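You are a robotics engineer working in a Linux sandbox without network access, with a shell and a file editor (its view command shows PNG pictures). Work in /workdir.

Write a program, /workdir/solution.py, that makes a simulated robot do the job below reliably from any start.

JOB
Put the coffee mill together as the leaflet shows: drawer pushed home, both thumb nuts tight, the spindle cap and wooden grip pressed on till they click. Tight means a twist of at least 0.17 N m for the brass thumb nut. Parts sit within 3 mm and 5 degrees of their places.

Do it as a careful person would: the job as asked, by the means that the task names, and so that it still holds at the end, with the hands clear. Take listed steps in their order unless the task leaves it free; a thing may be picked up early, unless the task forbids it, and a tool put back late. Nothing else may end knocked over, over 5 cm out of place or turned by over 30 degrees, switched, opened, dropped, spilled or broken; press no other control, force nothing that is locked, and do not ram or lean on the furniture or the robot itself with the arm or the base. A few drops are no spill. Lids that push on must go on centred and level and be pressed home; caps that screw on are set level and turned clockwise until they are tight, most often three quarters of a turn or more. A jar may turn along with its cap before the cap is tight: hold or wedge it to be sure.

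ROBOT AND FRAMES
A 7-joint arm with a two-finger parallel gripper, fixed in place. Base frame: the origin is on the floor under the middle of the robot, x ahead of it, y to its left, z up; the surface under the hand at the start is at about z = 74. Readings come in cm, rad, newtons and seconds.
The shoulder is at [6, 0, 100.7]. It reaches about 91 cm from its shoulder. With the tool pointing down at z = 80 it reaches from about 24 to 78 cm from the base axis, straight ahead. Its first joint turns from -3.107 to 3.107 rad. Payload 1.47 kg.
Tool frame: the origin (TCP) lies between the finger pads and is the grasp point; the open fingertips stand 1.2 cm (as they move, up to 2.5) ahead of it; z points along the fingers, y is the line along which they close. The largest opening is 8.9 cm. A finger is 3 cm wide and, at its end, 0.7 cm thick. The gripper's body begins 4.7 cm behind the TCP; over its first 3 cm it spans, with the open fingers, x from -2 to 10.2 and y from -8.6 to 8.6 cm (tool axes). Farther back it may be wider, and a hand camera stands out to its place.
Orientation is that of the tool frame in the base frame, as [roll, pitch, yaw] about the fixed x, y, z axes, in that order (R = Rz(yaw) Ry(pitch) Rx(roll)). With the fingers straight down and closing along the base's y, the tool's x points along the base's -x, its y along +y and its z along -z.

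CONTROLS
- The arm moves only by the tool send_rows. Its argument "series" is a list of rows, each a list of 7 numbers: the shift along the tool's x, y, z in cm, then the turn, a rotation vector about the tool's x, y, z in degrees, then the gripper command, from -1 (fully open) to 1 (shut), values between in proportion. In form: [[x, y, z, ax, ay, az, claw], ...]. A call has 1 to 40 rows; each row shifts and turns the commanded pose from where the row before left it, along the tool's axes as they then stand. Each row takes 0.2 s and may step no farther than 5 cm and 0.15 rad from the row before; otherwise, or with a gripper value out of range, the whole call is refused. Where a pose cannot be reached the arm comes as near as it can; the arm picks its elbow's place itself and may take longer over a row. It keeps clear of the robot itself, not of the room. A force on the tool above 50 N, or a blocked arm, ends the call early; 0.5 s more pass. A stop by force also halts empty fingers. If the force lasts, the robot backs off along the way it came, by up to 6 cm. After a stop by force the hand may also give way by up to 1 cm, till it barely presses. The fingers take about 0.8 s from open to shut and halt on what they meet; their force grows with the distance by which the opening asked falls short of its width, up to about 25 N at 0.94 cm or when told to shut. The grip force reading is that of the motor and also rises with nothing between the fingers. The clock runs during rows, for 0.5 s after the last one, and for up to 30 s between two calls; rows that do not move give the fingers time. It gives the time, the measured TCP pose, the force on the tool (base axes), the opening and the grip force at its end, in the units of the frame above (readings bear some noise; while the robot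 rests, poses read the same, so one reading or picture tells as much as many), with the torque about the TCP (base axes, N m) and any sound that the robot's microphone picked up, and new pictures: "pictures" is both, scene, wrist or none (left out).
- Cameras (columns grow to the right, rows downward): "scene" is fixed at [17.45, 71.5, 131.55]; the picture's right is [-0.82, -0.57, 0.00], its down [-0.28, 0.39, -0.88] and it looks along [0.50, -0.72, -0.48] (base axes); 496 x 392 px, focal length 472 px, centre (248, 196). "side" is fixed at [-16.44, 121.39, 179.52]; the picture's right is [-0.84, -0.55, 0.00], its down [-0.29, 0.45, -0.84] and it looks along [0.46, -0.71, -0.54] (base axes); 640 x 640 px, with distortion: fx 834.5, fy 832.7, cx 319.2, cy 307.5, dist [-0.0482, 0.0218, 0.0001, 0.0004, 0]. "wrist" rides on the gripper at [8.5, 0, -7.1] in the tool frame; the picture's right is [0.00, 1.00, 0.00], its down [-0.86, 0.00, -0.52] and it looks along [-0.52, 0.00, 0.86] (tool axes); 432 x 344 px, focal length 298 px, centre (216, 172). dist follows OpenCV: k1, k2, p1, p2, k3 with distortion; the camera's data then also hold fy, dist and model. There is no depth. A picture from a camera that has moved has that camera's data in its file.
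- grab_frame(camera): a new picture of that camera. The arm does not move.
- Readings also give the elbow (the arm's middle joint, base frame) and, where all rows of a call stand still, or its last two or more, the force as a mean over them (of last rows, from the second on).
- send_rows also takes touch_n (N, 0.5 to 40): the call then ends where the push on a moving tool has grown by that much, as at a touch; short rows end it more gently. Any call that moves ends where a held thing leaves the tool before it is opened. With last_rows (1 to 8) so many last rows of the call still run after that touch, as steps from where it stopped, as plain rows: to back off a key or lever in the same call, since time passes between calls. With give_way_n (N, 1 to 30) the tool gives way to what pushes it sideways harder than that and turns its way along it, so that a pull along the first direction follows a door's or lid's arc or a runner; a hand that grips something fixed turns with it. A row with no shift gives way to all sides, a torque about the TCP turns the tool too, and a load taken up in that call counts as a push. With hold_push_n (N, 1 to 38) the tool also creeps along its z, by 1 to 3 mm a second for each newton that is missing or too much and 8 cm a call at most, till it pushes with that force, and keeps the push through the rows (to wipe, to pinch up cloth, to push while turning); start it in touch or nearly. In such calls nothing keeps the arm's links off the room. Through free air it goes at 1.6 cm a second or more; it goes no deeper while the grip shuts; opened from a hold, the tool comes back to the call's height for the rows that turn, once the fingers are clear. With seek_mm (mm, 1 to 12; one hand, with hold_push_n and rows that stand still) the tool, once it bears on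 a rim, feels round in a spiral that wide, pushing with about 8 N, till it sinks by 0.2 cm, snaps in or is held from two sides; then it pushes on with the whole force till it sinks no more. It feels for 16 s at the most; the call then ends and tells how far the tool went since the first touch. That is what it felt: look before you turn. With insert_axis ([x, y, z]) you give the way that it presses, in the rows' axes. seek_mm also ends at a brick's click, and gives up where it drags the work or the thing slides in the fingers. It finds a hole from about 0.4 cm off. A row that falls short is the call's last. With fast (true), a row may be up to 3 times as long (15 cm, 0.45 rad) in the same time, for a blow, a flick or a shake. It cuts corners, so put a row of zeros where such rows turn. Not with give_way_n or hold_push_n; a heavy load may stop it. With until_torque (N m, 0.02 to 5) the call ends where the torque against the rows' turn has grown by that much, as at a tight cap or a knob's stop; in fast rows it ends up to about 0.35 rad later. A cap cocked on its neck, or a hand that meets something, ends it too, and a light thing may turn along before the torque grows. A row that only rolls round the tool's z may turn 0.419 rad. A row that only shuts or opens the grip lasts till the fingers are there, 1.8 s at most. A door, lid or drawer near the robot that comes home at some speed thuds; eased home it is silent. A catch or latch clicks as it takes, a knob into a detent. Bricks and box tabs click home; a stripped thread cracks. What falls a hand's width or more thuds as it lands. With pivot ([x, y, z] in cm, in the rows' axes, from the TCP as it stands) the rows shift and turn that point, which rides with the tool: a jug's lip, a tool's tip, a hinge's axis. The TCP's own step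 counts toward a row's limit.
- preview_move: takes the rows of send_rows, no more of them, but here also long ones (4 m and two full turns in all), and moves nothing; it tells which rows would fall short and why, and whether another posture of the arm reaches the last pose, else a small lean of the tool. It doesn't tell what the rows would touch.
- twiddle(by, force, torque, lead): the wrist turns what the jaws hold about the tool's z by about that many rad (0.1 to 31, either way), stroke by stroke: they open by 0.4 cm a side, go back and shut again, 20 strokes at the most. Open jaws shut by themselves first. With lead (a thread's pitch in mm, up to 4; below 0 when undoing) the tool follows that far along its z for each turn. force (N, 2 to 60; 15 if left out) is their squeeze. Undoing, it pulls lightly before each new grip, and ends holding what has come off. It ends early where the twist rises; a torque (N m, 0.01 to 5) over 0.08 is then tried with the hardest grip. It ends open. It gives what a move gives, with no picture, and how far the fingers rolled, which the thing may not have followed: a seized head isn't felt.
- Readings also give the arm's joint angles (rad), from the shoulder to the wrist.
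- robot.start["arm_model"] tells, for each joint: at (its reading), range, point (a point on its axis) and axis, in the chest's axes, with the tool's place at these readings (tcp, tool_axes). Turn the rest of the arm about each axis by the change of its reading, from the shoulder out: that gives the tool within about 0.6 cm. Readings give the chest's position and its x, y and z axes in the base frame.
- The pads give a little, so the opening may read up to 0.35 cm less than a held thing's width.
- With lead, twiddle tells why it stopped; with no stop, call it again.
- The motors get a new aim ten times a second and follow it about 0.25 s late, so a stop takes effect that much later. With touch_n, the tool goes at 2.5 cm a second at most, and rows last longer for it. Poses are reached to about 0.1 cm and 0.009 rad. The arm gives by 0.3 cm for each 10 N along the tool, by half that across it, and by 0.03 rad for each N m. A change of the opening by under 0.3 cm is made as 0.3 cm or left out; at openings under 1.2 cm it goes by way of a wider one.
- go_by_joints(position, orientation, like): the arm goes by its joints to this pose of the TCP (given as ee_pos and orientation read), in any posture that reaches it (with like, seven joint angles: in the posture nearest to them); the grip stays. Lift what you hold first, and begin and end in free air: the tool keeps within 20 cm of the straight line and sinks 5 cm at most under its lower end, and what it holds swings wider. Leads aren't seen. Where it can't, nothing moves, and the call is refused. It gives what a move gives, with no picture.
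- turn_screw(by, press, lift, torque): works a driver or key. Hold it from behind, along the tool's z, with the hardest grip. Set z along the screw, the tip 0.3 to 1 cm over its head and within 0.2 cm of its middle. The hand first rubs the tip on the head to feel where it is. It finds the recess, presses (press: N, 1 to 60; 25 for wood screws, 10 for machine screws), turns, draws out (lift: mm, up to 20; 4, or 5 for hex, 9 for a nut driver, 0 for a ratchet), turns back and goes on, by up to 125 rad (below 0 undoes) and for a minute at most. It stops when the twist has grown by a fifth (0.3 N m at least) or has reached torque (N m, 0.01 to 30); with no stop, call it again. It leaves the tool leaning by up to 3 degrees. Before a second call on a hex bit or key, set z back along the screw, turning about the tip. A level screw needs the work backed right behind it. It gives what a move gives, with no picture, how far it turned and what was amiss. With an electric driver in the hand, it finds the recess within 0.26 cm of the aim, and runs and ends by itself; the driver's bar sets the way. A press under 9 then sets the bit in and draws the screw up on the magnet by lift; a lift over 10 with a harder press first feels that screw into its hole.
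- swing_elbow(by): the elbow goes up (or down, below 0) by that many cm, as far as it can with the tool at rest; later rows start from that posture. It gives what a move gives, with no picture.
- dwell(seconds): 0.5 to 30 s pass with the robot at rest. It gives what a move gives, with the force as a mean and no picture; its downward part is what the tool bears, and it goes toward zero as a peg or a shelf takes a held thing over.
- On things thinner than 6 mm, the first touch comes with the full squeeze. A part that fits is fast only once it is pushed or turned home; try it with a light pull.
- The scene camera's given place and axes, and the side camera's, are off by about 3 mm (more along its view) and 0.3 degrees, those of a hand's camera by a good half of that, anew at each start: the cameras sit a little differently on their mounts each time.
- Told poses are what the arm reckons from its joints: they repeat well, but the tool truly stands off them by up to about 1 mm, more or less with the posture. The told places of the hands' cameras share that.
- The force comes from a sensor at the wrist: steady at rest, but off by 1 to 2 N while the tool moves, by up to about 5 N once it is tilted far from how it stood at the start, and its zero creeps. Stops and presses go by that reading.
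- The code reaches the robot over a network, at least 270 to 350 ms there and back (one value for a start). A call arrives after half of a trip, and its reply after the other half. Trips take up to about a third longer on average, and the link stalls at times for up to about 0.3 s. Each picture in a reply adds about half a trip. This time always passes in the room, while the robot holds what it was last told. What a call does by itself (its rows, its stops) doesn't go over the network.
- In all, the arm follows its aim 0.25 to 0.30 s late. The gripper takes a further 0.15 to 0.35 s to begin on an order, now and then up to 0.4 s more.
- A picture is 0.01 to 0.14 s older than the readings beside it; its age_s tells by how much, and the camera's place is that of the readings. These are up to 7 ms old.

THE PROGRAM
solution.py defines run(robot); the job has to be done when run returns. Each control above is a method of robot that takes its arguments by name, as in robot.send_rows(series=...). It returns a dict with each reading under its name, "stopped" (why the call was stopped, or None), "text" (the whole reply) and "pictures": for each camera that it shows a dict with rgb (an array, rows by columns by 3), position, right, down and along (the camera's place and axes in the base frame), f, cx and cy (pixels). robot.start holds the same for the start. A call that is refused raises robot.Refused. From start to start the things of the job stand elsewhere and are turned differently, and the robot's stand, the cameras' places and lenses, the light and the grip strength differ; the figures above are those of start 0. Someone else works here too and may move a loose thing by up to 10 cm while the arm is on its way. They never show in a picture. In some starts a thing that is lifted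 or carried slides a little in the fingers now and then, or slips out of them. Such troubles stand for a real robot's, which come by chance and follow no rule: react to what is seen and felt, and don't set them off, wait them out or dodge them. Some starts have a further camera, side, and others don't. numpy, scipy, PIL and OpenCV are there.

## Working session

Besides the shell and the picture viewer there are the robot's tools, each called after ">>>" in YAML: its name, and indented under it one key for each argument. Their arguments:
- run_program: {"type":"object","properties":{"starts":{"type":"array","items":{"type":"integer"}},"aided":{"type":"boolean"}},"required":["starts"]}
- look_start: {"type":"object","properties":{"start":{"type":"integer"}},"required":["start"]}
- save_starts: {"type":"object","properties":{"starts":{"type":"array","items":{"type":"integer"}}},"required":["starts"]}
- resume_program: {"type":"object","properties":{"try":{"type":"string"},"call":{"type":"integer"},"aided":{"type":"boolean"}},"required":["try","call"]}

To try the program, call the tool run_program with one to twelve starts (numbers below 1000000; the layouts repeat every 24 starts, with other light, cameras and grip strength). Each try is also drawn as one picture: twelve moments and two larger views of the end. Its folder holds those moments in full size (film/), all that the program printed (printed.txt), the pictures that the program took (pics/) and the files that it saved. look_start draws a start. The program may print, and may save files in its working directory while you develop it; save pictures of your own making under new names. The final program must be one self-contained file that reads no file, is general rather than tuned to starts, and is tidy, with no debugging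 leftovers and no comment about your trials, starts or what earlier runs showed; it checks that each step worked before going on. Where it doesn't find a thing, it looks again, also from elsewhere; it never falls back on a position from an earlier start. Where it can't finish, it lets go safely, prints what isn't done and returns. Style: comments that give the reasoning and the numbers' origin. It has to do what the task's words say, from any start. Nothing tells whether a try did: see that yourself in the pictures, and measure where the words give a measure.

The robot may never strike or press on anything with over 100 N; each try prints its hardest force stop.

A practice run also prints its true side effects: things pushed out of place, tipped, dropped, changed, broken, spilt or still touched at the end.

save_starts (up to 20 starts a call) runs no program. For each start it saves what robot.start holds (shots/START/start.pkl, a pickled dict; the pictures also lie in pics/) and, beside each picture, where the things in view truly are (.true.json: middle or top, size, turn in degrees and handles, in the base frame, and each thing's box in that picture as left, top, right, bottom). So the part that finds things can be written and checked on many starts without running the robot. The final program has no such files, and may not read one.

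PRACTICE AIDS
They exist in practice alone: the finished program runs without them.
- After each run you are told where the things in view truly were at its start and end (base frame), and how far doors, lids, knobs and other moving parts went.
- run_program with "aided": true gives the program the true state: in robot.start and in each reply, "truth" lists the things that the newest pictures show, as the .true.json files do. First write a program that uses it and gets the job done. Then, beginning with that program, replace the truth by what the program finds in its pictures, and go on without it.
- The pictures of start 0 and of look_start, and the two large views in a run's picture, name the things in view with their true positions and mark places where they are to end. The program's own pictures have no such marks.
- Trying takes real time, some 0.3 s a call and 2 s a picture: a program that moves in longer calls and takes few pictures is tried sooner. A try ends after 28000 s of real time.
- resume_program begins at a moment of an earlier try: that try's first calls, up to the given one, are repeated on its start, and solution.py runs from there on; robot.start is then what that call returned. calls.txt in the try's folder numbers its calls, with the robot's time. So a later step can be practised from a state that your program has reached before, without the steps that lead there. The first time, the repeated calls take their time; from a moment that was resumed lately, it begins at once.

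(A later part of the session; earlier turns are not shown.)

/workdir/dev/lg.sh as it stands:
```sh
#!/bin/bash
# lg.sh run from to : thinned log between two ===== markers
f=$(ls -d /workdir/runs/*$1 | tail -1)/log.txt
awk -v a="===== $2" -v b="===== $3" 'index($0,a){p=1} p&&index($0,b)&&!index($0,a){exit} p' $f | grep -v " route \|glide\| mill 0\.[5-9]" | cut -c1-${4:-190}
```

```bash
cd /workdir; for s in 123 124; do echo == $s; dev/lg.sh 033_start$s crank zzz 170 | grep -v "mill 0\.\|true\|route" | head -70; done
```

```text
== 123
1593.4 #860 ===== crank cpu 68
1602.0 #865 confirm crank [0.57, 0.57, 0.34] (array([ 58.52, -26.11,  76.49]), 1)
1602.0 #865 plan crank 6.2 (3.7, 1, 0)
1609.2 #868 take crank 0.57 0.65 True [-0.01  0.01  0.01]
1616.0 #871 grip 2.4 2.4 [ 0.03 -0.06  0.01]
1618.1 #873 gauge crank 0.51 0.51 [-0.05 -0.03 -0.02] [-0.52  1.   -0.  ] 2.4
1623.5 #877 gauge crank 0.71 0.71 [-0.01 -0.    0.09] [-0.08 -0.24 -0.02] 2.4
1629.2 #879 gate 19.3 0 18.54 [ 0.5 -0.3 -0.8] [ 0.03 -0.04]
1636.2 #883 stall? 18.05 16.55 [ 0.5 -0.4  0.9]
1653.9 #887 stall? 16.69 16.55 [ 0.7 -0.2  1.3]
1653.9 #887 lowered 16.69 16.55 [ 0.7 -0.2  1.3]
1664.8 #895 guide spindle [0.63 0.22] [ 0.04  0.02 19.03] [-0.31  1.28 -0.01]
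1664.8 #895 examine crank [0.39, 0.61] short 0.11 aside 0.01 askew 3.4
1664.8 #895 ===== cap cpu 72
1671.6 #900 confirm cap [0.72, 0.72, 0.72] (array([ 46.4 , -29.94,  74.89]), 4)
1671.6 #900 plan cap 3.6 (2.7, 4, 0)
1676.0 #903 take cap 0.72 0.57 True [-0.01  0.01  0.  ]
1683.1 #906 grip 1.8 1.76 [-0.07 -0.07  0.06]
1685.1 #908 gauge cap 0.73 0.73 [-0.05 -0.06  0.04] [0.21 0.79 0.19] 1.8
1691.1 #912 gauge cap 0.62 0.64 [-0.   -0.01  0.01] [ 0.25  0.4  -0.17] 1.8
1691.1 #912 guide spindle [0.61 0.21] [ 0.02 -0.   19.03] [-0.2   1.28 -0.  ]
1697.7 #914 gate 19.3 0 18.55 [ 0.8 -0.5  0.1] [-0.06 -0.07]
1703.6 #917 stall? 18.37 18.299999999748717 [ 0.2 -0.4  1.4]
1703.6 #917 lowered 18.37 18.299999999748717 [ 0.2 -0.4  1.4]
1714.6 #925 examine cap [0.69, 0.68] short 0.10 aside 0.11 askew 1.8
1730.4 #931 press 8 [ 0.11  0.05 -0.03] [-0.2 -0.5  7.5] 
1733.7 #932 press 14 [ 0.13 -0.03 -0.07] [-2.3  0.4 14.8] 
1736.9 #933    ! send_rows  ['heard: snap'] open 0.0
1736.9 #933 press 20 [ 0.16 -0.05 -0.15] [-5.9  0.  19.9] heard: snap
1746.5 #940 examine cap [0.7, 0.7] short -0.02 aside 0.12 askew 1.9
1746.5 #940 ===== grip cpu 74
1754.3 #945 confirm grip [0.46, 0.0, 0.69] (array([ 59.41, -38.58,  76.14]), 87)
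1754.3 #945 plan grip 24.0 None
1761.3 #948 take grip 0.73 0.67 True [ 0.02 -0.01  0.02]
1768.7 #951 grip 2.75 2.76 [-0.05 -0.04 -0.1 ]
1770.7 #953 gauge grip 0.52 0.56 [ 0.04  0.04 -0.  ] [-0.13  1.18 -0.88] 2.75
1770.7 #953 put_down grip [ 38.   -38.    75.34] 82 0 12.4
1775.8 #955 gauge grip 0.5 0.52 [-0.01 -0.   -0.04] [-0.25  0.58 -0.13] 2.75
1793.6 #966 confirm grip [0.23, 0.0, 0.63] (array([ 37.45, -38.69,  75.24]), 78)
1793.6 #966 plan grip 10.3 (1.2, 48, 30)
1801.9 #971 take grip 0.66 0.68 True [ 0.01  0.02 -0.03]
1809.7 #974 grip 2.72 2.76 [0.02 0.07 0.  ]
1811.8 #976 gauge grip 0.59 0.69 [ 0.05 -0.09  0.01] [ 0.21 -0.36 -0.57] 2.72
1822.7 #983 gauge grip 0.71 0.72 [-0.01 -0.01 -0.05] [ 0.36 -3.09  0.14] 2.72
1822.7 #983 guide crank [0.62] [ 0.24  0.01 19.14] [-1.18  3.62 -0.28]
1830.2 #986 gate 19.75 0 19.48 [ 0.9 -0.9  1.8] [ 0.06 -0.01]
1832.0 #988 gauge grip 0.62 0.62 [-0.04  0.03 -0.24] [-1.6   2.35  0.62] 2.72
1832.0 #988 guide crank [0.6] [ 0.21  0.04 19.11] [-1.69  4.22 -1.25]
1838.1 #990 gate 19.75 1 19.05 [ 0.7  0.7 -0.3] [-0.12  0.02]
1844.2 #993 stall? 17.88 17.949999999709448 [0.7 0.1 2. ]
1844.2 #993 lowered 17.88 17.949999999709448 [0.7 0.1 2. ]
1858.0 #1002 guide crank [0.67] [ 0.15 -0.22 19.12] [5.64 3.83 0.27]
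1858.0 #1002 examine grip [0.67, 0.52] short 0.09 aside 0.29 askew 10.6
1858.0 #1002 TROUBLE the grip is not in line with its place
1870.4 #1010 confirm grip [0.62, 0.62, 0.62] (array([ 56.21, -15.03,  93.45]), 3)
1870.4 #1010 plan grip 0.2 (0.0, 3, 0)
1877.7 #1013 take grip 0.63 0.48 True [-0.   -0.01 -0.  ]
1885.3 #1016 grip 2.81 2.76 [ 0.    0.04 -0.06]
1887.6 #1018 gauge grip 0.51 0.53 [-0.07 -0.04  0.05] [ 1.38 -3.43 -0.07] 2.81
1889.6 #1020 gauge grip 0.51 0.52 [-0. -0. -0.] [ 0.89 -0.4  -0.09] 2.81
1889.6 #1020 guide crank [0.59] [ 0.18 -0.02 19.18] [-0.52  3.28  0.73]
1895.3 #1022 gate 19.75 0 19.36 [ 0.8 -1.6  3.1] [ 0.14 -0.06]
1897.2 #1024 gauge grip 0.51 0.52 [0. 0. 0.] [ 0.21  0.02 -0.08] 2.81
1897.2 #1024 guide crank [0.48] [ 0.16 -0.01 19.11] [-2.06  4.48 -1.27]
1903.0 #1026 gate 19.75 1 19.16 [0.7 0.3 0.3] [ 0.08 -0.02]
1907.0 #1028 stall? 17.92 17.949999999696004 [0.2 0.2 3.7]
1907.0 #1028 lowered 17.92 17.949999999696004 [0.2 0.2 3.7]
1918.4 #1036 guide crank [0.69] [ 0.19 -0.1  19.05] [ 1.98  4.25 -1.05]
1918.4 #1036 examine grip [0.62, 0.63] short 0.21 aside 0.17 askew 4.0
1935.0 #1042 press 8 [ 0.01 -0.01 -0.11] [ 0.1 -0.3  8.1] 
== 124
1580.7 #830 ===== crank cpu 72
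1589.9 #835 confirm crank [0.65] (array([ 58.48, -36.06,  76.43]), 1)
1589.9 #835 plan crank 6.2 (3.7, 1, 0)
1596.1 #838 take crank 0.65 0.67 True [-0.  0.  0.]
1602.9 #841 grip 2.4 2.4 [ 0.01 -0.02  0.03]
1605.0 #843 gauge crank 0.62 0.62 [-0.01  0.02  0.01] [ 0.68  0.29 -0.5 ] 2.4
1609.0 #846 gauge crank 0.69 0.69 [-0.   -0.    0.03] [-0.06 -0.09 -0.02] 2.4
1614.7 #848 gate 19.3 0 18.57 [-0.2 -0.7 -0.9] [0.03 0.  ]
1624.7 #853 stall? 16.63 16.550000000000015 [-0.1 -0.6  1. ]
1624.7 #853 lowered 16.63 16.550000000000015 [-0.1 -0.6  1. ]
1635.4 #861 guide spindle [0.65 0.65] [ 0.05 -0.12 19.01] [-0.29  0.03  0.04]
1635.4 #861 examine crank [0.48, 0.67] short 0.07 aside 0.05 askew 3.8
1635.4 #861 ===== cap cpu 75
1642.3 #866 confirm cap [0.71, 0.72, 0.72] (array([ 46.05, -44.02,  74.86]), 5)
1642.3 #866 plan cap 3.8 (2.7, 5, 0)
1647.5 #869 take cap 0.72 0.7 True [ 0.03 -0.    0.01]
1654.4 #872 grip 1.76 1.76 [ 0.07 -0.06  0.03]
1656.5 #874 gauge cap 0.74 0.73 [-0.03  0.01  0.03] [-0.75  0.46  0.03] 1.76
1660.3 #877 gauge cap 0.73 0.73 [-0.   -0.01 -0.  ] [0.19 0.73 0.02] 1.76
1660.3 #877 guide spindle [0.64 0.65] [ 0.07 -0.16 19.01] [0.01 0.29 0.04]
1666.2 #879 gate 19.3 0 18.64 [ 0.1 -0.6 -0.3] [0.01 0.02]
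1670.4 #881 stall? 18.38 18.29999999987454 [ 0.2 -0.8  1.2]
1670.4 #881 lowered 18.38 18.29999999987454 [ 0.2 -0.8  1.2]
1681.9 #889 examine cap [0.67, 0.67] short -0.00 aside 0.07 askew 2.2
1697.8 #895 press 8 [ 0.09 -0.14  0.05] [ 0.4 -0.8  7.8] 
1701.0 #896    ! send_rows  ['heard: snap'] open 0.0
1701.0 #896 press 14 [ 0.24 -0.16 -0.05] [-1.6  0.3 15. ] heard: snap
1710.8 #903 examine cap [0.68, 0.68] short -0.04 aside 0.04 askew 5.4
1710.8 #903 ===== grip cpu 77
1718.2 #908 confirm grip [0.27, 0.0, 0.7] (array([ 51.12, -44.93,  76.11]), 87)
1718.2 #908 plan grip 20.2 (1.3, 14, 75)
1723.2 #911 take grip 0.72 0.68 True [0.   0.   0.01]
1730.5 #914 grip 2.72 2.76 [-0.04  0.09  0.06]
1732.5 #916 gauge grip 0.54 0.56 [-0.01  0.01  0.02] [-0.03 -1.26 -0.14] 2.72
1741.4 #922 gauge grip 0.42 0.49 [0.01 0.01 0.01] [-0.12  0.47 -0.41] 2.72
1741.4 #922 guide crank [0.6] [ 0.12 -0.37 19.11] [1.17 3.78 0.64]
1748.7 #925 gate 19.75 0 19.49 [2.7 0.4 0.3] [ 0.06 -0.05]
1750.5 #927 gauge grip 0.49 0.5 [-0.05  0.08  0.  ] [-0.34 -1.74 -1.05] 2.72
1750.5 #927 guide crank [0.57] [ 0.27 -0.38 19.18] [3.93 4.92 0.94]
1756.3 #929 gate 19.75 1 19.02 [ 2.7  1.  -0.8] [-0.14  0.01]
1761.5 #932 stall? 18.11 17.949999999875416 [ 2.2 -0.3  1.7]
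1761.5 #932 lowered 18.11 17.949999999875416 [ 2.2 -0.3  1.7]
1782.1 #945 guide crank [0.67] [ 0.16 -0.1  19.05] [-1.09  5.6  -1.73]
1782.1 #945 examine grip [0.55, 0.56] short 0.36 aside 0.28 askew 4.2
1798.8 #952 press 8 [ 0.08 -0.06 -0.12] [-0.5 -1.1  6.9] 
1802.0 #953    ! send_rows  ['heard: snap'] open 0.0
1802.0 #953 press 14 [ 0.12 -0.16 -0.22] [-0.5 -1.1 12.9] heard: snap
1811.3 #960 guide crank [0.6] [ 0.23 -0.1  19.02] [-1.2   4.99 -2.69]
1811.3 #960 examine grip [0.58, 0.57] short 0.22 aside 0.02 askew 2.3
1815.8 #962 END cpu 80
```

```bash
cd /workdir; dev/lg.sh 033_start127 nut lid 150 | grep -v "true\|stroke" | head -60; echo; dev/lg.sh 033_start127 cap zzz 150 | grep -v "true" | head -50
```

```text
1366.7 #786 ===== nut cpu 94
1373.5 #791 confirm nut [0.75, 0.74, 0.75] (array([46.94, 23.97, 74.78]), 16)
1373.5 #791 plan nut 2.9 (1.3, 3, 15)
1378.9 #794 take nut 0.75 0.82 True [ 0.   -0.01 -0.  ]
1385.9 #797 grip 2.36 2.4 [ 0.07  0.04 -0.06]
1387.9 #799 gauge nut 0.75 0.76 [-0.04  0.01  0.03] [ 0.78 -1.44 -0.21] 2.36
1394.3 #803 gauge nut 0.81 0.81 [-0.    0.01 -0.29] [-1.07  1.01  0.18] 2.36
1400.9 #806 gate 15.9 0 15.65 [ 0.5  0.6 -0.8] [-0.02  0.  ]
1402.8 #808 gauge nut 0.7 0.7 [ 0.34  0.01 -0.  ] [-0.23  1.05  0.04] 2.36
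1409.0 #811 gate 15.9 1 16.11 [1.9 0.5 0.3] [0.03 0.14]
1415.1 #815 gate 15.9 2 16.03 [1.3 0.6 0.3] [0.01 0.21]
1420.9 #819 gate 15.9 3 16.16 [0.8 0.4 0.4] [-0.01 -0.19]
1426.8 #823 gate 15.9 4 16.13 [1.6 0.1 0.1] [-0.11  0.07]
1432.8 #827 gate 15.9 5 16.12 [0.6 0.3 0. ] [ 0.12 -0.07]
1438.3 #831 gate 15.9 6 16.12 [0.7 0.3 0.1] [-0.16 -0.11]
1444.2 #835 gate 15.9 7 16.12 [0.5 0.4 0.1] [0.12 0.07]
1446.0 #837 gauge nut 0.81 0.81 [-0.31 -0.01  0.  ] [ 0.44 -0.21 -0.12] 2.36
1452.5 #840 gate 15.9 8 15.87 [0.7 0.4 0.2] [0.09 0.3 ]
1459.0 #844 gate 15.9 9 15.91 [0.8 0.2 0.1] [ 0.03 -0.33]
1465.5 #848 gate 15.9 10 15.88 [0.8 0.3 0.4] [-0.24  0.23]
1471.9 #852 gate 15.9 11 15.9 [0.7 0.1 0.4] [ 0.19 -0.26]
1478.3 #856 gate 15.9 12 15.9 [0.6 0.4 0.4] [-0.23 -0.23]
1484.8 #860 gate 15.9 13 15.87 [0.7 0.5 0.2] [0.19 0.19]
1491.7 #864 gate 15.9 14 15.76 [ 1.2 -0.6  0.1] [-0.2  -0.01]
1493.6 #866 gauge nut 0.79 0.8 [ 0.2  0.  -0. ] [ 0.14  0.82 -0.07] 2.36
1499.7 #869 gate 15.9 15 16.06 [0.9 0.2 0. ] [ 0.2  -0.01]
1501.3 #870 TROUBLE the nut does not go into its place
1501.3 #870 put_down nut [40.   -6.   74.68] 0 0 1.3
1504.8 #873 gauge nut 0.78 0.78 [-0.    0.   -0.01] [-0.32  0.33  0.02] 2.36
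1535.9 #893 confirm nut [0.82] (array([39.89, -6.22, 74.62]), 4)
1535.9 #893 plan nut 1.8 (0.4, 4, 0)
1541.9 #897 take nut 0.83 0.79 True [0. 0. 0.]
1549.4 #900 grip 2.36 2.4 [ 0.    0.06 -0.12]
1551.6 #902 gauge nut 0.76 0.78 [-0.03  0.08  0.05] [-0.08 -0.02  0.01] 2.36
1559.3 #907 gauge nut 0.8 0.8 [ 0.   -0.02 -0.07] [-0.44  1.34  0.02] 2.36
1564.9 #909 gate 15.9 0 15.21 [ 0.7  1.  -0.6] [-0.03 -0.05]
1567.5 #911 stall? 15.02 15.29999999801501 [-1.4  1.8  0.5]
1567.5 #911 lowered 15.02 15.29999999801501 [-1.4  1.8  0.5]
1578.9 #919 examine nut [0.81, 0.81] short 0.53 aside 0.04 askew 3.2
1674.0 #960    ! send_rows stopped in row 6: the torque grew by the amount asked; the commanded pose is now the measu [] open 2.36
1709.0 #964 TROUBLE the nut has not come tight
1723.0 #974 examine nut [0.41, 0.76] short -0.06 aside 0.05 askew 3.8
1735.7 #980    ! send_rows stopped in row 2: the torque grew by the amount asked; the commanded pose is now the measu [] open 2.36
1760.0 #990 examine nut [0.81, 0.81] short -0.08 aside 0.02 askew 2.3
1760.0 #990 ===== nut cpu 100
1768.3 #995 confirm nut [0.83] (array([56.94, 26.59, 75.44]), 3)
1768.3 #995 plan nut 1.6 (0.4, 3, 0)
1774.1 #998 take nut 0.84 0.79 True [ 0.   -0.02 -0.02]
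1781.0 #1001 grip 2.36 2.4 [ 0.05  0.02 -0.07]
1783.1 #1003 gauge nut 0.81 0.81 [-0.04  0.06  0.05] [-0.33  5.74 -0.07] 2.36
1788.0 #1007 gauge nut 0.8 0.8 [0. 0. 0.] [-0.13 -0.06 -0.14] 2.36
1795.4 #1010 gate 15.9 0 15.15 [ 3.2  3.  -0.1] [-0.06 -0.04]
1795.4 #1010 stall? 15.15 15.299999997405394 [ 3.2  3.  -0.1]
1795.4 #1010 lowered 15.15 15.299999997405394 [ 3.2  3.  -0.1]
1806.5 #1018 examine nut [0.82, 0.83] short 0.51 aside 0.05 askew 2.8
1909.7 #1059    ! send_rows stopped in row 6: the torque grew by the amount asked; the commanded pose is now the measu [] open 2.36
1953.4 #1063 TROUBLE the nut has not come tight
1967.4 #1073 examine nut [0.48, 0.8] short -0.04 aside 0.06 askew 3.8
1987.7 #1079    ! send_rows stopped in row 12: the torque grew by the amount asked; the commanded pose is now the meas [] open 2.36
2010.9 #1088 examine nut [0.8, 0.82] short -0.09 aside 0.05 askew 3.6

2310.5 #1258 ===== cap cpu 120
2317.6 #1263 confirm cap [0.71, 0.71, 0.71] (array([ 47.18, -40.41,  74.85]), 6)
2317.6 #1263 plan cap 13.0 (2.7, 27, 30)
2324.9 #1266 take cap 0.7 0.44 True [-0.    0.   -0.02]
2332.7 #1269 grip 1.8 1.76 [ 0.01  0.03 -0.  ]
2334.8 #1271 gauge cap 0.82 0.82 [ 0.06  0.05 -0.01] [ -1.04 -17.55  -0.8 ] 1.8
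2340.6 #1275 gauge cap 0.8 0.79 [-0.   -0.    0.13] [-0.12 -0.94 -0.03] 1.8
2347.3 #1278 gate 19.3 0 19.69 [ 0.9  1.1 -0.2] [0.08 0.04]
2349.1 #1280 gauge cap 0.78 0.81 [-0.   -0.   -0.01] [ 0.05 -0.02  0.05] 1.8
2356.6 #1283 gate 19.3 1 19.01 [1.1 0.6 0.2] [-0.03 -0.02]
2362.2 #1287 gate 19.3 2 19.64 [ 1.2  1.  -0.6] [0.02 0.21]
2369.2 #1291 gate 19.3 3 18.99 [1.3 0.9 0.7] [-0.01 -0.1 ]
2376.3 #1295 gate 19.3 4 19.0 [1.3 0.8 0.4] [-0.11  0.05]
2383.4 #1299 gate 19.3 5 18.98 [1.4 1.6 0.3] [ 0.09 -0.09]
2390.4 #1303 gate 19.3 6 18.97 [1.6 1.  0.4] [-0.1  -0.04]
2398.7 #1308 gate 19.3 7 19.02 [ 0.4  1.4 -0.2] [0.1  0.03]
2400.5 #1310 gauge cap 0.77 0.79 [-0.03  0.01 -0.  ] [ 0.03 -0.03  0.04] 1.8
2405.0 #1312 gate 19.3 8 19.98 [ 1.2  1.1 -0.1] [0.04 0.34]
2414.0 #1317 gate 19.3 9 19.25 [1.8 1.8 0.1] [ 0.04 -0.27]
2423.6 #1323 gate 19.3 10 19.29 [-1.2  0.2  0.2] [-0.18  0.13]
2430.6 #1327 gate 19.3 11 19.24 [1.5 1.9 0.3] [ 0.12 -0.1 ]
2439.1 #1332 gate 19.3 12 19.22 [1.2 0.5 0.1] [-0.17 -0.2 ]
2446.9 #1337 gate 19.3 13 19.22 [-0.3  2.1 -0.3] [0.1  0.11]
2453.6 #1341 gate 19.3 14 19.22 [1.3 0.5 0.5] [-0.18  0.07]
2455.4 #1343 gauge cap 0.74 0.73 [ 0.01 -0.01 -0.  ] [-0.02  0.26 -0.03] 1.8
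2461.8 #1346 gate 19.3 15 19.26 [1.2 1.5 0.7] [0.19 0.02]
2463.4 #1347 TROUBLE the cap does not go into its place
2463.4 #1347 put_down cap [40.   -8.   74.88] 0 1.0 5.6
2469.9 #1351 gauge cap 0.86 0.86 [-0.    0.   -0.24] [0.04 1.93 0.01] 1.8
2504.5 #1373 confirm cap [0.24, 0.7, 0.43] (array([40.15, -7.87, 74.83]), 4)
2504.5 #1373 plan cap 3.4 (2.1, 4, 0)
2512.1 #1378 take cap 0.71 0.74 True [ 0.   -0.01 -0.01]
2519.1 #1381 grip 1.76 1.76 [ 0.06 -0.01 -0.06]
2521.3 #1383 gauge cap 0.7 0.7 [-0.01  0.06  0.06] [-1.16 -1.09 -0.02] 1.76
2527.7 #1388 gauge cap 0.72 0.73 [ 0.    0.01 -0.01] [-0.59 -0.27 -0.01] 1.76
2527.7 #1388 guide spindle [0.36 0.26] [ 0.11 -0.   18.95] [-0.65  0.45  0.09]
2533.5 #1390 gate 19.3 0 18.52 [ 1.5  0.4 -0.5] [-0.04  0.06]
2539.1 #1393 stall? 18.36 18.299999999531163 [0.9 0.4 0.8]
2539.1 #1393 lowered 18.36 18.299999999531163 [0.9 0.4 0.8]
2550.4 #1401 examine cap [0.69, 0.7] short 0.14 aside 0.17 askew 4.4
2570.5 #1409 press 8 [ 0.14 -0.05 -0.07] [1.  0.5 8.2] 
2573.7 #1410 press 14 [ 0.24 -0.04 -0.09] [-0.3  0.4 13.5] 
2577.0 #1411    ! send_rows  ['heard: snap'] open 0.0
2577.0 #1411 press 20 [ 0.25 -0.03 -0.2 ] [-1.8  1.4 19.3] heard: snap
2586.2 #1418 examine cap [0.67, 0.67] short -0.01 aside 0.16 askew 4.6
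2586.2 #1418 ===== grip cpu 126
2596.9 #1424 confirm grip [0.41, 0.0, 0.69] (array([ 66.26, -40.46,  76.16]), 87)
2596.9 #1424 plan grip 14.1 (3.1, 42, 45)
2606.9 #1429 take grip 0.72 0.63 True [ 0.03  0.03 -0.07]
2614.3 #1432 grip 2.72 2.76 [ 0.01 -0.1   0.02]
```

```bash
cd /workdir; dev/lg.sh 033_start124 nut lid 170 | grep -v "true" | head -48; grep -h "gate 15.9 0" runs/033_*/log.txt | awk '{printf "%s ", $6}'
```

```text
 854.3 #475 ===== nut cpu 57
 864.2 #481 confirm nut [0.83] (array([51.28, 24.29, 75.44]), 2)
 864.2 #481 plan nut 1.5 (0.4, 2, 0)
 868.1 #484 take nut 0.83 0.8 True [0.01 0.   0.01]
 875.2 #487 grip 2.4 2.4 [-0.03  0.02 -0.04]
 877.2 #489 gauge nut 0.84 0.84 [-0.01 -0.01  0.02] [-0.42  1.17  0.  ] 2.4
 882.4 #492 gauge nut 0.79 0.8 [-0.   -0.01  0.  ] [ 0.14 -0.3   0.  ] 2.4
 889.9 #495 gate 15.9 0 15.26 [-0.3  0.2 -0.5] [0.02 0.04]
 892.8 #497 stall? 15.04 15.299999999628866 [-0.4 -0.3 -0.5]
 892.8 #497 lowered 15.04 15.299999999628866 [-0.4 -0.3 -0.5]
 903.8 #505 examine nut [0.76, 0.76] short 0.51 aside 0.05 askew 3.8
 919.3 #511 stroke 0 True 2.36 [ 0.04 -0.02  2.94] [0.4 2.7 3.4] 
 932.4 #516 stroke 1 True 2.36 [ 0.06 -0.02  2.73] [6.1 0.7 0. ] 
 944.4 #521 stroke 2 True 2.4 [ 0.01 -0.02  2.66] [ 4.  -0.1 -0.3] 
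 956.3 #526 stroke 3 True 2.36 [ 0.04 -0.01  2.59] [ 5.7  0.4 -0.2] 
 968.8 #531 stroke 4 True 2.36 [ 0.04 -0.01  2.57] [ 5.6  0.4 -0.4] 
 980.9 #536 stroke 5 True 2.36 [-0.02 -0.04  2.57] [ 4.6  0.  -0.5] 
 992.9 #541 stroke 6 True 2.4 [0.04 0.   2.54] [6.3 0.6 0. ] 
1003.3 #546    ! send_rows stopped in row 6: the torque grew by the amount asked; the commanded pose is now the measu [] open 2.36
1003.3 #546 stroke 7 False 2.36 [0.09 0.01 2.54] [-0.8 -1.3 -0.2] stopped in row 6: the torque grew by the amount as
1016.3 #547    ! twiddle the twist at the wrist rose to the torque asked for ['fingers rolled: 0.401', 'strokes: 2'] open 3.56
1016.3 #547 twiddle the twist at the wrist rose to the torque asked for .0, 0.0], [0.0, 0.0, 1.0]]|fingers rolled: 0.401|strokes: 2|stopped: the twist at the wrist rose t
1027.4 #555 examine nut [0.4, 0.78] short -0.08 aside 0.05 askew 2.2
1027.4 #555 ===== nut cpu 59
1034.9 #559 confirm nut [0.79, 0.78, 0.76] (array([57.45, 27.16, 74.61]), 2)
1034.9 #559 plan nut 1.6 (0.4, 2, 0)
1039.4 #562 take nut 0.81 0.81 True [0.   0.01 0.  ]
1047.1 #565 grip 2.36 2.4 [-0.04 -0.06 -0.  ]
1049.2 #567 gauge nut 0.84 0.84 [-0.01 -0.05  0.05] [ 0.37  4.74 -0.01] 2.36
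1056.0 #571 gauge nut 0.78 0.79 [-0.   -0.   -0.01] [ 0.1   0.64 -0.01] 2.36
1061.7 #573 gate 15.9 0 15.2 [-0.2 -0.2 -0.3] [-0.03 -0.02]
1064.9 #575 stall? 15.03 15.299999999482864 [-0.3 -0.2  0.2]
1064.9 #575 lowered 15.03 15.299999999482864 [-0.3 -0.2  0.2]
1077.8 #583 examine nut [0.75, 0.75] short 0.52 aside 0.01 askew 1.6
1092.9 #589 stroke 0 True 2.4 [ 0.05 -0.01  2.98] [0.2 0.1 2.7] 
1105.2 #594 stroke 1 True 2.36 [ 0.05 -0.    2.89] [2.6 0.9 0. ] 
1117.0 #599 stroke 2 True 2.36 [-0.01 -0.01  2.77] [ 1.2  0.4 -0.4] 
1129.9 #604 stroke 3 True 2.4 [-0.02 -0.01  2.71] [ 1.3  0.  -2.6] 
1142.5 #609 stroke 4 True 2.36 [-0.01 -0.    2.75] [ 0.4  0.6 -0.2] 
1155.0 #614 stroke 5 True 2.36 [-0.   -0.01  2.71] [ 1.1 -0.4 -2.6] 
1168.5 #619 stroke 6 True 2.4 [-0.05 -0.    2.68] [ 1.5 -0.3 -2.6] 
1179.6 #624    ! send_rows stopped in row 6: the torque grew by the amount asked; the commanded pose is now the measu [] open 2.36
1179.6 #624 stroke 7 False 2.36 [-0.19 -0.14  2.79] [ 0.4  0.4 -0.2] stopped in row 6: the torque grew by the amount as
1213.8 #625    ! twiddle  ['fingers rolled: 6.004', 'strokes: 5'] open 3.56
1213.8 #625 twiddle  : [-0.03, -0.01, 100.7]|chest axes: [[1.0, 0.0, 0.0], [0.0, 1.0, 0.0], [0.0, 0.0, 1.0]]|fingers rolled: 6.004|strokes: 5
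1217.8 #628 TROUBLE the nut has not come tight
1232.7 #638 examine nut [0.41, 0.77] short -0.07 aside 0.04 askew 2.6
1245.3 #644    ! send_rows stopped in row 2: the torque grew by the amount asked; the commanded pose is now the measu [] open 2.36
15.25 15.68 15.27 15.2 15.16 15.18 15.6 15.24 15.11 15.11 15.26 15.19 15.3 15.26 15.2 15.24 15.33 15.91 15.65 15.21 15.15 15.28 15.16 15.19 15.11 15.19 15.24 15.2 15.19 15.2 15.21 15.18 15.22 15.33 15.22 15.62 15.15 15.27 15.15 15.27 
```

```bash
cd /workdir; cat dev/t_end.py; python dev/t_end.py 033 | cut -c1-200; cat dev/t_ex.py
```

```text
import sys,glob,pickle
for d in sorted(glob.glob(f'/workdir/runs/{sys.argv[1]}*')):
    try: n0=pickle.load(open(d+'/step17.pkl','rb'))['n']
    except Exception: continue
    last=None; sp=None; out=[]
    for f in sorted(glob.glob(d+'/views/*.pkl')):
        n=int(f[-8:-4])
        if n<n0-12: continue
        T={t['name']:t for t in pickle.load(open(f,'rb'))['truth']}
        s=tuple((k[-6:],T[k]['tilt'],T[k]['yaw']) for k in ('crank handle','mill spindle','coffee mill') if k in T)
        if s!=last and len(s)>=2: out.append(f'{n}:'+' '.join(f'{a} {b}/{c:.0f}' for a,b,c in s)); last=s
    print(d[-12:],*out[:1],*out[-4:],sep=' | ')
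033_start120 | 946:handle 1/-91 pindle 0/-100 e mill 0/-91 | 946:handle 1/-91 pindle 0/-100 e mill 0/-91 | 972:handle 2/-95 pindle 1/-100 e mill 0/-91 | 986:handle 4/-100 pindle 0/-100 e mill 0/-91
033_start123 | 893:handle 4/-89 pindle 0/-149 e mill 0/-89 | 1018:handle 4/-89 pindle 0/-149 e mill 0/-89 | 1024:handle 4/-90 pindle 0/-150 e mill 0/-89 | 1034:handle 4/-90 pindle 1/-150 e mill 0/-89 
033_start124 | 859:handle 4/-96 pindle 1/-96 e mill 0/-95 | 859:handle 4/-96 pindle 1/-96 e mill 0/-95 | 942:handle 4/-97 pindle 1/-97 e mill 0/-95 | 958:handle 4/-98 pindle 1/-98 e mill 0/-95
033_start127 | 1256:handle 3/-88 pindle 1/-143 e mill 0/-89 | 1280:handle 4/-85 pindle 1/-143 e mill 0/-89 | 1310:handle 5/-81 pindle 2/-141 e mill 0/-89 | 1343:handle 5/-80 pindle 2/-140 e mill 0/-89
033_start128 | 1074:handle 4/-91 pindle 0/-91 e mill 0/-90 | 1175:handle 4/-92 pindle 1/-92 e mill 0/-90 | 1189:handle 4/-93 pindle 1/-93 e mill 0/-90 | 1219:handle 4/-95 pindle 1/-95 e mill 0/-90 | 1
033_start135 | 1281:handle 4/-91 pindle 1/-90 e mill 0/-92 | 1349:handle 4/-90 pindle 1/-90 e mill 0/-92 | 1381:handle 4/-92 pindle 1/-92 e mill 0/-92 | 1403:handle 4/-90 pindle 0/-90 e mill 0/-92 | 1
033_start136 | 1005:handle 4/-90 pindle 0/-90 e mill 0/-91 | 1005:handle 4/-90 pindle 0/-90 e mill 0/-91
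import sys,re,glob,collections
res=collections.defaultdict(list)
for f in sorted(glob.glob(f'/workdir/runs/{sys.argv[1]}*/log.txt')):
    L=open(f).read().split('\n')
    for i,l in enumerate(L):
        m=re.search(r'#(\d+) examine (\w+) \[(.*)\] short (\S+) aside (\S+) askew (\S+)',l)
        if m:
            t=re.search(r'mine-true \[(.*?)\]',L[i+1]); e=max(abs(float(k)) for k in t.group(1).split()) if t else -1
            res[m.group(2)].append((max(map(float,m.group(3).split(','))),float(m.group(4)),float(m.group(5)),float(m.group(6)),e,f.split('start')[1][:-8]+':'+m.group(1)))
for n,v in res.items():
    v.sort(); print(n,' | '.join('%.2f s%.2f a%.2f k%.0f%s'%(*x[:4],(' E%.1f '%x[4]+x[5]) if x[4]>.3 else (' '+x[5] if x[0]<.42 or x[2]>.3 or x[3]>5 else '')) for x in v[:int(sys.argv[2])]))
```

```bash
cd /workdir; ls runs/033_start124 | head -40; ls start0/pics; ls tmp/*leaf* 2>/dev/null
```

```text
calls.txt
film
film.png
log.txt
pics
printed.txt
show
solution.py
step00.pkl
step01.pkl
step02.pkl
step03.pkl
step04.pkl
step05.pkl
step06.pkl
step07.pkl
step08.pkl
step09.pkl
step10.pkl
step11.pkl
step12.pkl
step13.pkl
step14.pkl
step15.pkl
step16.pkl
step17.pkl
step18.pkl
views
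000_scene.json
000_scene.png
000_side.json
000_side.png
000_wrist.json
000_wrist.png
```

```bash
cd /workdir; grep -h "examine \(lid\|hopper\|bridge\|drawer\|crank\|wheel\|burr\|washer\)" runs/033_*/log.txt | awk '{n[$4]=n[$4] " " $8 "/" $10 "/" $12} END{for(k in n) print k, n[k]}' | fold -w 220; grep -h -A1 "examine lid" runs/033_*/log.txt | grep true | cut -c20-140 | head -20
```

```text
burr  0.04/0.06/0.8 0.00/0.08/0.5 0.01/0.06/0.9 -0.01/0.05/0.9 -0.04/0.05/0.7 0.05/0.06/0.5 -0.01/0.06/0.6 -0.02/0.05/0.8 0.07/0.03/0.4 0.01/0.04/0.5
washer  -0.04/0.07/0.8 -0.04/0.05/1.9 -0.03/0.06/2.8 -0.01/0.06/2.6 -0.01/0.11/1.9 -0.05/0.05/1.8 -0.03/0.07/1.4
wheel  -0.04/0.11/0.9 -0.07/0.02/1.0 -0.06/0.03/2.9 0.01/0.07/1.8 -0.07/0.12/1.9 -0.07/0.05/2.0 -0.02/0.10/1.7
hopper  -0.01/0.05/0.4 0.03/0.13/0.3 0.04/0.16/0.5 0.08/0.25/0.9 -0.02/0.10/0.4 0.04/0.11/0.5 -0.04/0.10/0.5 0.03/0.07/0.5
lid  0.05/0.20/0.2 -0.07/0.22/1.9 -0.02/0.06/2.2 -0.11/0.08/1.5 -0.01/0.07/0.7 -0.16/0.02/1.4 -0.08/0.11/1.0 -0.20/0.10/2.3 0.06/0.12/0.4 0.02/0.17/1.6 0.02/0.17/0.4 -0.13/0.04/1.9 0.02/0.15/0.6 -0.13/0.06/1.8
crank  0.01/0.11/2.0 0.11/0.01/3.4 0.07/0.05/3.8 0.09/0.03/2.4 0.16/0.07/4.4 0.09/0.09/4.5 0.09/0.05/3.3
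bridge  -0.09/0.05/4.1 -0.03/0.13/1.5 -0.06/0.09/1.1 -0.10/0.10/0.2 -0.04/0.06/0.3 -0.08/0.08/1.5 -0.04/0.11/0.1 -0.06/0.09/0.8
drawer  4.54/0.20/0.8 0.07/0.11/0.2 4.49/0.06/0.5 -0.07/0.08/1.9 4.59/0.10/1.0 -0.09/0.31/1.1 4.52/0.09/0.9 -0.09/0.22/0.5 4.53/0.07/0.3 -0.10/0.13/0.6 4.54/0.04/0.4 -0.10/0.13/0.5 4.59/0.11/0.6 -0.04/0.15/0.7 4.50/0.15/
2.2 -0.14/0.34/2.5 4.55/0.08/1.4 -0.09/0.15/0.5 4.43/0.08/0.8 -0.05/0.11/0.9
rue hopper lid [59.5, -11.3, 88.4] tilt 0 yaw -91.0 mine-true [-0.09 -0.06  0.06] tilt 0.2
rue hopper lid [52.5, -11.0, 88.4] tilt 0 yaw 87.0 mine-true [ 0.02 -0.05  0.02] tilt 1.3
rue hopper lid [59.4, -6.1, 88.4] tilt 0 yaw -87.0 mine-true [ 0.03 -0.04  0.04] tilt 0.7
rue hopper lid [52.7, -6.5, 88.4] tilt 0 yaw 91.0 mine-true [ 0.06 -0.   -0.  ] tilt 1.5
rue hopper lid [59.1, -16.5, 88.4] tilt 0 yaw -94.0 mine-true [ 0.02 -0.08  0.03] tilt 0.1
rue hopper lid [52.5, -16.0, 88.4] tilt 0 yaw 85.0 mine-true [-0.02  0.01 -0.04] tilt 1.4
true hopper lid [59.6, -11.2, 88.4] tilt 0 yaw -89.0 mine-true [ 0.02 -0.04 -0.01] tilt 1.0
true hopper lid [53.0, -11.4, 88.4] tilt 0 yaw 91.0 mine-true [ 0.03  0.06 -0.05] tilt 2.3
rue hopper lid [59.4, -16.3, 88.4] tilt 0 yaw -90.0 mine-true [-0.04  0.04  0.06] tilt 0.4
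rue hopper lid [52.4, -16.3, 88.4] tilt 0 yaw 88.0 mine-true [-0.01  0.04  0.04] tilt 0.4
true hopper lid [59.2, 3.9, 88.4] tilt 0 yaw -91.0 mine-true [-0.04  0.02  0.04] tilt 0.4
true hopper lid [52.4, 3.8, 88.4] tilt 0 yaw 88.0 mine-true [-0.03  0.04  0.  ] tilt 1.9
rue hopper lid [59.5, 4.2, 88.4] tilt 0 yaw -90.0 mine-true [-0.05 -0.04  0.03] tilt 0.1
rue hopper lid [52.6, 4.1, 88.4] tilt 0 yaw 89.0 mine-true [-0.02 -0.03 -0.01] tilt 1.8
```

```bash
cd /workdir; grep -H " gauge " runs/033_*/log.txt | sed 's/runs.033_start//; s/.log.txt:/ /' | awk '{print $5, $7, $1":"$3}' | sort -k1,1 -k2,2n | awk '{if(c[$1]++<6) s[$1]=s[$1] " " $2 "(" $3 ")"} END{for(k in s) print k, c[k], s[k]}'; cat dev/t_gauge2.py
```

```text
spindle 30  0.28(120:#236) 0.32(135:#210) 0.33(128:#227) 0.33(135:#205) 0.36(123:#292) 0.37(127:#204)
pillar 35  0.39(120:#395) 0.53(135:#336) 0.55(123:#418) 0.56(120:#390) 0.57(123:#412) 0.58(136:#323)
cap 38  0.6(120:#963) 0.64(123:#912) 0.66(136:#1188) 0.67(136:#1190) 0.68(136:#1104) 0.68(136:#1167)
burr 28  0.62(135:#174) 0.63(123:#256) 0.66(136:#187) 0.67(128:#191) 0.71(125:#191) 0.71(136:#164)
wheel 14  0.6(135:#1144) 0.62(136:#929) 0.63(120:#873) 0.68(123:#809) 0.68(127:#1177) 0.68(128:#993)
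washer 14  0.72(135:#1202) 0.73(123:#847) 0.74(123:#843) 0.74(124:#814) 0.74(127:#1210) 0.74(136:#959)
nut 36  0.65(123:#669) 0.69(136:#707) 0.7(127:#808) 0.72(123:#591) 0.72(131:#566) 0.73(123:#665)
hopper 29  0.27(127:#435) 0.28(136:#414) 0.28(136:#424) 0.28(136:#458) 0.3(127:#484) 0.3(136:#417)
lid 57  0.38(128:#930) 0.41(120:#814) 0.44(123:#782) 0.45(135:#1037) 0.45(135:#1112) 0.47(135:#1083)
bush 78  0.37(120:#537) 0.4(120:#501) 0.4(135:#435) 0.41(135:#604) 0.42(120:#617) 0.43(135:#520)
drawer 27  0.54(135:#98) 0.57(120:#144) 0.59(128:#111) 0.59(136:#112) 0.6(123:#206) 0.6(133:#200)
crank 17  0.48(135:#1232) 0.49(135:#1265) 0.5(120:#934) 0.51(123:#873) 0.51(135:#1236) 0.53(120:#931)
bridge 25  0.65(120:#468) 0.66(135:#408) 0.68(135:#403) 0.69(136:#535) 0.7(131:#454) 0.71(120:#463)
spring 27  0.52(135:#239) 0.53(135:#243) 0.56(127:#299) 0.57(120:#270) 0.58(127:#242) 0.59(124:#252)
grip 26  0.49(124:#922) 0.5(124:#927) 0.5(135:#1344) 0.52(123:#1020) 0.52(123:#1024) 0.52(123:#955)
collar 20  0.62(135:#277) 0.65(136:#288) 0.66(131:#322) 0.67(127:#338) 0.68(120:#328) 0.68(120:#331)
import sys; sys.path.insert(0,'/workdir/dev')
from replay import *
sol._log=None
o=pickle.load(open(f'/workdir/tmp/gauge{sys.argv[1]}.pkl','rb')); bad=0
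for x in o:
    odd=x['s']>x['w']+0.05 and (x['dm']>.2 or x['da']>5)
    if not (odd or x['name']=='hopper' or x['ea'][0]>.3): continue
    d=rundir(x['r']); s=pickle.load(open(glob.glob(f"{d}/show/{x['n']:04d}_gauge_*.pkl")[0],'rb'))
    R=FakeRobot(); R.start=dict(geo.start(0)); R.start.update(s['model']); j=Job(R); sol._load(j,s); v=view(d,x['vn'],j.lens); part=j.held; j.hold=x['hold']
    way=Z if not x['first'] else np.cross(carry(v.tool@j.hold,part.shape.middle)-v.camera[:3,3],v.tool[:3,1])
    j.gauge(v,way); true=[t for t in v.truth if t['name']==sol._NAMES[part.name]]
    if not true: continue
    t=min(true,key=lambda t:length(t['centre']-part.middle)); tl=tilt_of(part.pose)
    e=length(part.middle-t['centre']),abs(min(tl,180-tl)-min(t['tilt'],180-t['tilt']))
    if e[0]>.2 or e[1]>5 or x['ea'][0]>.3: print(x['r'][-3:],x['n'],x['name'],'F' if x['first'] else ' ','base',[float(k) for k in x['ea']],'new %.2f %.0f'%e,'score %.2f'%score(part,[v],j.things(),True))
```

```bash
cd /workdir; grep -h "TROUBLE" runs/033_*/log.txt | cut -d' ' -f3- | sed 's/^ *#[0-9]* //; s/^#[0-9]* //' | sed 's/.*TROUBLE //' | sort | uniq -c | sort -rn; for s in 120 125 127 128 131 133 135 136; do echo -n "$s: "; grep -h "Stopped" runs/033_start$s/printed.txt | cut -c1-120; echo; done
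```

```text
     30 the fingers can't get at the grip
     22 the nut has not come tight
     12 the fingers can't get at the pillar
      9 the fingers can't get at the collar
      6 the bush has slid too far in the fingers
      5 the nut is caught on something
      5 the grip is not in line with its place
      4 the bush does not go into its place
      2 the mill is not where it was
      2 the grip is caught on something
      1 there is no place to put the bush down
      1 the washer slipped out of the fingers
      1 the spring is not in line with its place
      1 the spring has slid too far in the fingers
      1 the nut slipped out of the fingers
      1 the nut is not in line with its place
      1 the nut does not go into its place
      1 the lid has slid too far in the fingers
      1 the hopper slipped out of the fingers
      1 the grip is nowhere to be seen
      1 the fingers closed to 2.3 cm on the grip, not to 2.8
      1 the fingers closed to 0.0 cm on the nut, not to 2.4
      1 the fingers closed to 0.0 cm on the drawer, not to 1.0
      1 the drawer slipped out of the fingers
      1 the crank has slid too far in the fingers
      1 the collar is not in line with its place
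      1 the cap does not go into its place
      1 the bush slipped out of the fingers
      1 the burr slipped out of the fingers
      1 the bridge slipped out of the fingers
120: Stopped: the grip did not get into its place.  Not done: grip

125: Stopped: the pillar did not get into its place.  Not done: pillar, pillar, hopper, bridge, bush, nut, nut, lid, lid, whe

127: Stopped: the grip did not get into its place.  Not done: grip

128: Stopped: the grip did not get into its place.  Not done: grip

131: Stopped: the nut did not get into its place.  Not done: nut, nut, lid, lid, wheel, washer, crank, cap, grip

133: Stopped: the collar did not get into its place.  Not done: collar, pillar, pillar, hopper, bridge, bush, nut, nut, lid, 

135: Stopped: the grip did not get into its place.  Not done: grip

136: Stopped: the cap did not get into its place.  Not done: cap, grip
```

```bash
cd /workdir; for s in 120 127 128; do echo == $s; dev/lg.sh 033_start$s grip zzz 150 | grep -v "gate\|gauge\|guide" | awk '!/can.t get/ || n++<1' | head -16; done; echo; dev/lg.sh 033_start133 collar zzz 150 | head -24
```

```text
== 120
1855.3 #988 ===== grip cpu 88
1864.7 #993 confirm grip [0.59, 0.0, 0.59] (array([ 48.77, -47.57,  75.38]), 89)
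1864.7 #993 plan grip 12.5 (1.1, 44, 45)
1873.0 #998 take grip 0.62 0.31 True [-0.    0.01 -0.03]
1880.9 #1001 grip 2.73 2.76 [-0.01  0.02 -0.  ]
1892.1 #1009       true crank handle [55.2, -15.1, 91.9] tilt 4 yaw -100.0 mine-true [0.55 0.03 0.23] tilt 2.4
1902.1 #1013 stall? 17.68 17.949999999971638 [0.3 0.7 1.1]
1902.1 #1013 lowered 17.68 17.949999999971638 [0.3 0.7 1.1]
1905.5 #1015    ! send_rows  ['heard: thud'] open 4.29
1917.2 #1023 examine grip [0.11, 0.17] short 5.93 aside 0.05 askew 1.3
1917.2 #1023 TROUBLE the grip is not in line with its place
1924.4 #1027 mill 0.47 moved [ 0.01 -0.07] -0.1
1930.5 #1031 confirm grip [0.0, 0.0, 0.0] (array([ 56.03, -19.78,  99.56]), 1)
1930.5 #1031 search grip search_on_mill [ 55.97 -19.69  99.66]
1946.4 #1039 suspects grip [(0.45, array([ 53., -10.,  87.])), (0.41, array([ 56., -11.,  91.])), (0.33, array([ 56., -11.,  92.])), (0.31, array([ 53
1974.2 #1045 confirm grip [0.34, 0.23, 0.22] (array([ 52.64, -10.46,  87.12]), 110)
== 127
2586.2 #1418 ===== grip cpu 126
2596.9 #1424 confirm grip [0.41, 0.0, 0.69] (array([ 66.26, -40.46,  76.16]), 87)
2596.9 #1424 plan grip 14.1 (3.1, 42, 45)
2606.9 #1429 take grip 0.72 0.63 True [ 0.03  0.03 -0.07]
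2614.3 #1432 grip 2.72 2.76 [ 0.01 -0.1   0.02]
2623.0 #1437 mill 0.2 moved [-0.07  0.2 ] -0.7
2624.8 #1438 TROUBLE the mill is not where it was
2624.8 #1438 put_down grip [ 40.   -22.    75.98] 0 0 3.2
2660.8 #1463 confirm grip [0.64, 0.63, 0.64] (array([ 40.03, -22.17,  75.94]), 3)
2660.8 #1463 plan grip 0.1 (0.0, 3, 0)
2664.7 #1466 take grip 0.62 0.62 True [ 0.   -0.01 -0.  ]
2672.1 #1469 grip 2.72 2.76 [-0.03 -0.01  0.04]
2679.3 #1475       true crank handle [57.1, -15.5, 91.9] tilt 5 yaw -79.0 mine-true [-0.65  0.17  0.09] tilt 2.8
2689.0 #1479 stall? 17.67 17.949999999477313 [ 0.8  0.4 -0.5]
2689.0 #1479 lowered 17.67 17.949999999477313 [ 0.8  0.4 -0.5]
2700.3 #1487 examine grip [0.23, 0.23] short -0.03 aside 0.23 askew 4.2
== 128
2494.8 #1120 ===== grip cpu 86
2502.1 #1125 confirm grip [0.34, 0.0, 0.67] (array([ 52.92, -55.81,  76.18]), 91)
2502.1 #1125 plan grip 24.0 None
2506.7 #1128 take grip 0.7 0.58 True [-0.   -0.01 -0.03]
2513.8 #1131 grip 2.81 2.76 [0.03 0.04 0.03]
2515.9 #1133 put_down grip [ 38.   -48.    75.34] 82 0 12.2
2539.0 #1146 confirm grip [0.6, 0.0, 0.61] (array([ 38.16, -48.2 ,  75.34]), 76)
2539.0 #1146 plan grip 10.4 (1.1, 61, 15)
2549.1 #1152 take grip 0.64 0.4 True [-0.02 -0.   -0.03]
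2556.2 #1155 grip 2.81 2.76 [ 0.03 -0.03 -0.  ]
2569.3 #1164       true crank handle [55.8, -20.4, 91.9] tilt 4 yaw -91.0 mine-true [-0.11  0.05  0.19] tilt 6.8
2580.8 #1169 stall? 17.87 17.949999999665792 [-2.2 -0.4  5.8]
2580.8 #1169 lowered 17.87 17.949999999665792 [-2.2 -0.4  5.8]
2592.8 #1177 examine grip [0.63, 0.64] short 0.16 aside 0.17 askew 4.5
2609.8 #1183 press 8 [ 0.06 -0.08 -0.21] [-1.9  0.9  7.9] 
2613.1 #1184    ! send_rows  ['heard: snap'] open 0.0

 801.3 #428 ===== collar cpu 72
 808.6 #433 confirm collar [0.84] (array([62.97, 14.6 , 75.74]), 1)
 808.6 #433       true spring collar [63.0, 14.5, 75.8] tilt 0 yaw -90.0 mine-true [-0.03  0.1  -0.06] tilt 1.4
 808.6 #433 plan collar 2.2 (0.2, 1, 0)
 814.9 #436 take collar 0.84 0.87 True [-0.01  0.01  0.02]
 814.9 #436       true spring collar [63.0, 14.5, 75.8] tilt 0 yaw -90.0 mine-true [-0.04  0.1  -0.04] tilt 2.1
 822.4 #439 grip 2.2 2.2 [-0.04  0.02 -0.07]
 824.5 #441 gauge collar 0.7 0.72 [ 0.05  0.02 -0.05] [ 1.54  1.84 -0.03] 2.2
 824.5 #441       true spring collar [63.0, 14.6, 78.8] tilt 0 yaw -90.0 mine-true [-0.05  0.03 -0.12] tilt 1.4
 828.1 #444 gauge collar 0.72 0.73 [ 0.    0.01 -0.01] [ 0.09  0.64 -0.01] 2.2
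 828.1 #444       true spring collar [55.9, -6.2, 96.0] tilt 1 yaw -116.0 mine-true [-0.01  0.09 -0.08] tilt 0.6
 828.1 #444 guide spindle [0.65 0.64] [-0.   -0.   18.97] [ 0.06  0.02 -0.  ]
 828.1 #444       true spring collar [55.9, -6.2, 96.0] tilt 1 yaw -116.0 mine-true [-0.01  0.09 -0.08] tilt 0.6
 828.1 #444       true mill spindle [56.0, -6.1, 86.6] tilt 0 yaw -113.0 mine-true [-0.04  0.02  0.04] tilt 0.1
 833.9 #446 gate 19.3 0 18.51 [ 0.7 -0.4  0.5] [ 0.04 -0.09]
 840.9 #448 stall? 12.45 12.849999999920513 [ 0.5 -0.4  0.6]
 840.9 #448 lowered 12.45 12.849999999920513 [ 0.5 -0.4  0.6]
 852.4 #456 guide spindle [0.52 0.52] [-0.01 -0.02 18.97] [ 0.05 -0.06 -0.  ]
 852.4 #456 examine collar [0.12, 0.23] short 4.88 aside 0.10 askew 3.0
 852.4 #456       true spring collar [55.9, -6.2, 84.8] tilt 0 yaw -118.0 mine-true [0.17 0.07 6.8 ] tilt 3.0
 852.4 #456 TROUBLE the collar is not in line with its place
 864.2 #464 confirm collar [0.15, 0.21, 0.31] (array([57.01, -5.28, 92.83]), 87)
 864.2 #464       true spring collar [55.9, -6.2, 84.8] tilt 0 yaw -118.0 mine-true [1.11 0.92 8.03] tilt 86.7
 864.2 #464 search collar search_on_mill [56.07 -6.13 91.6 ]
```

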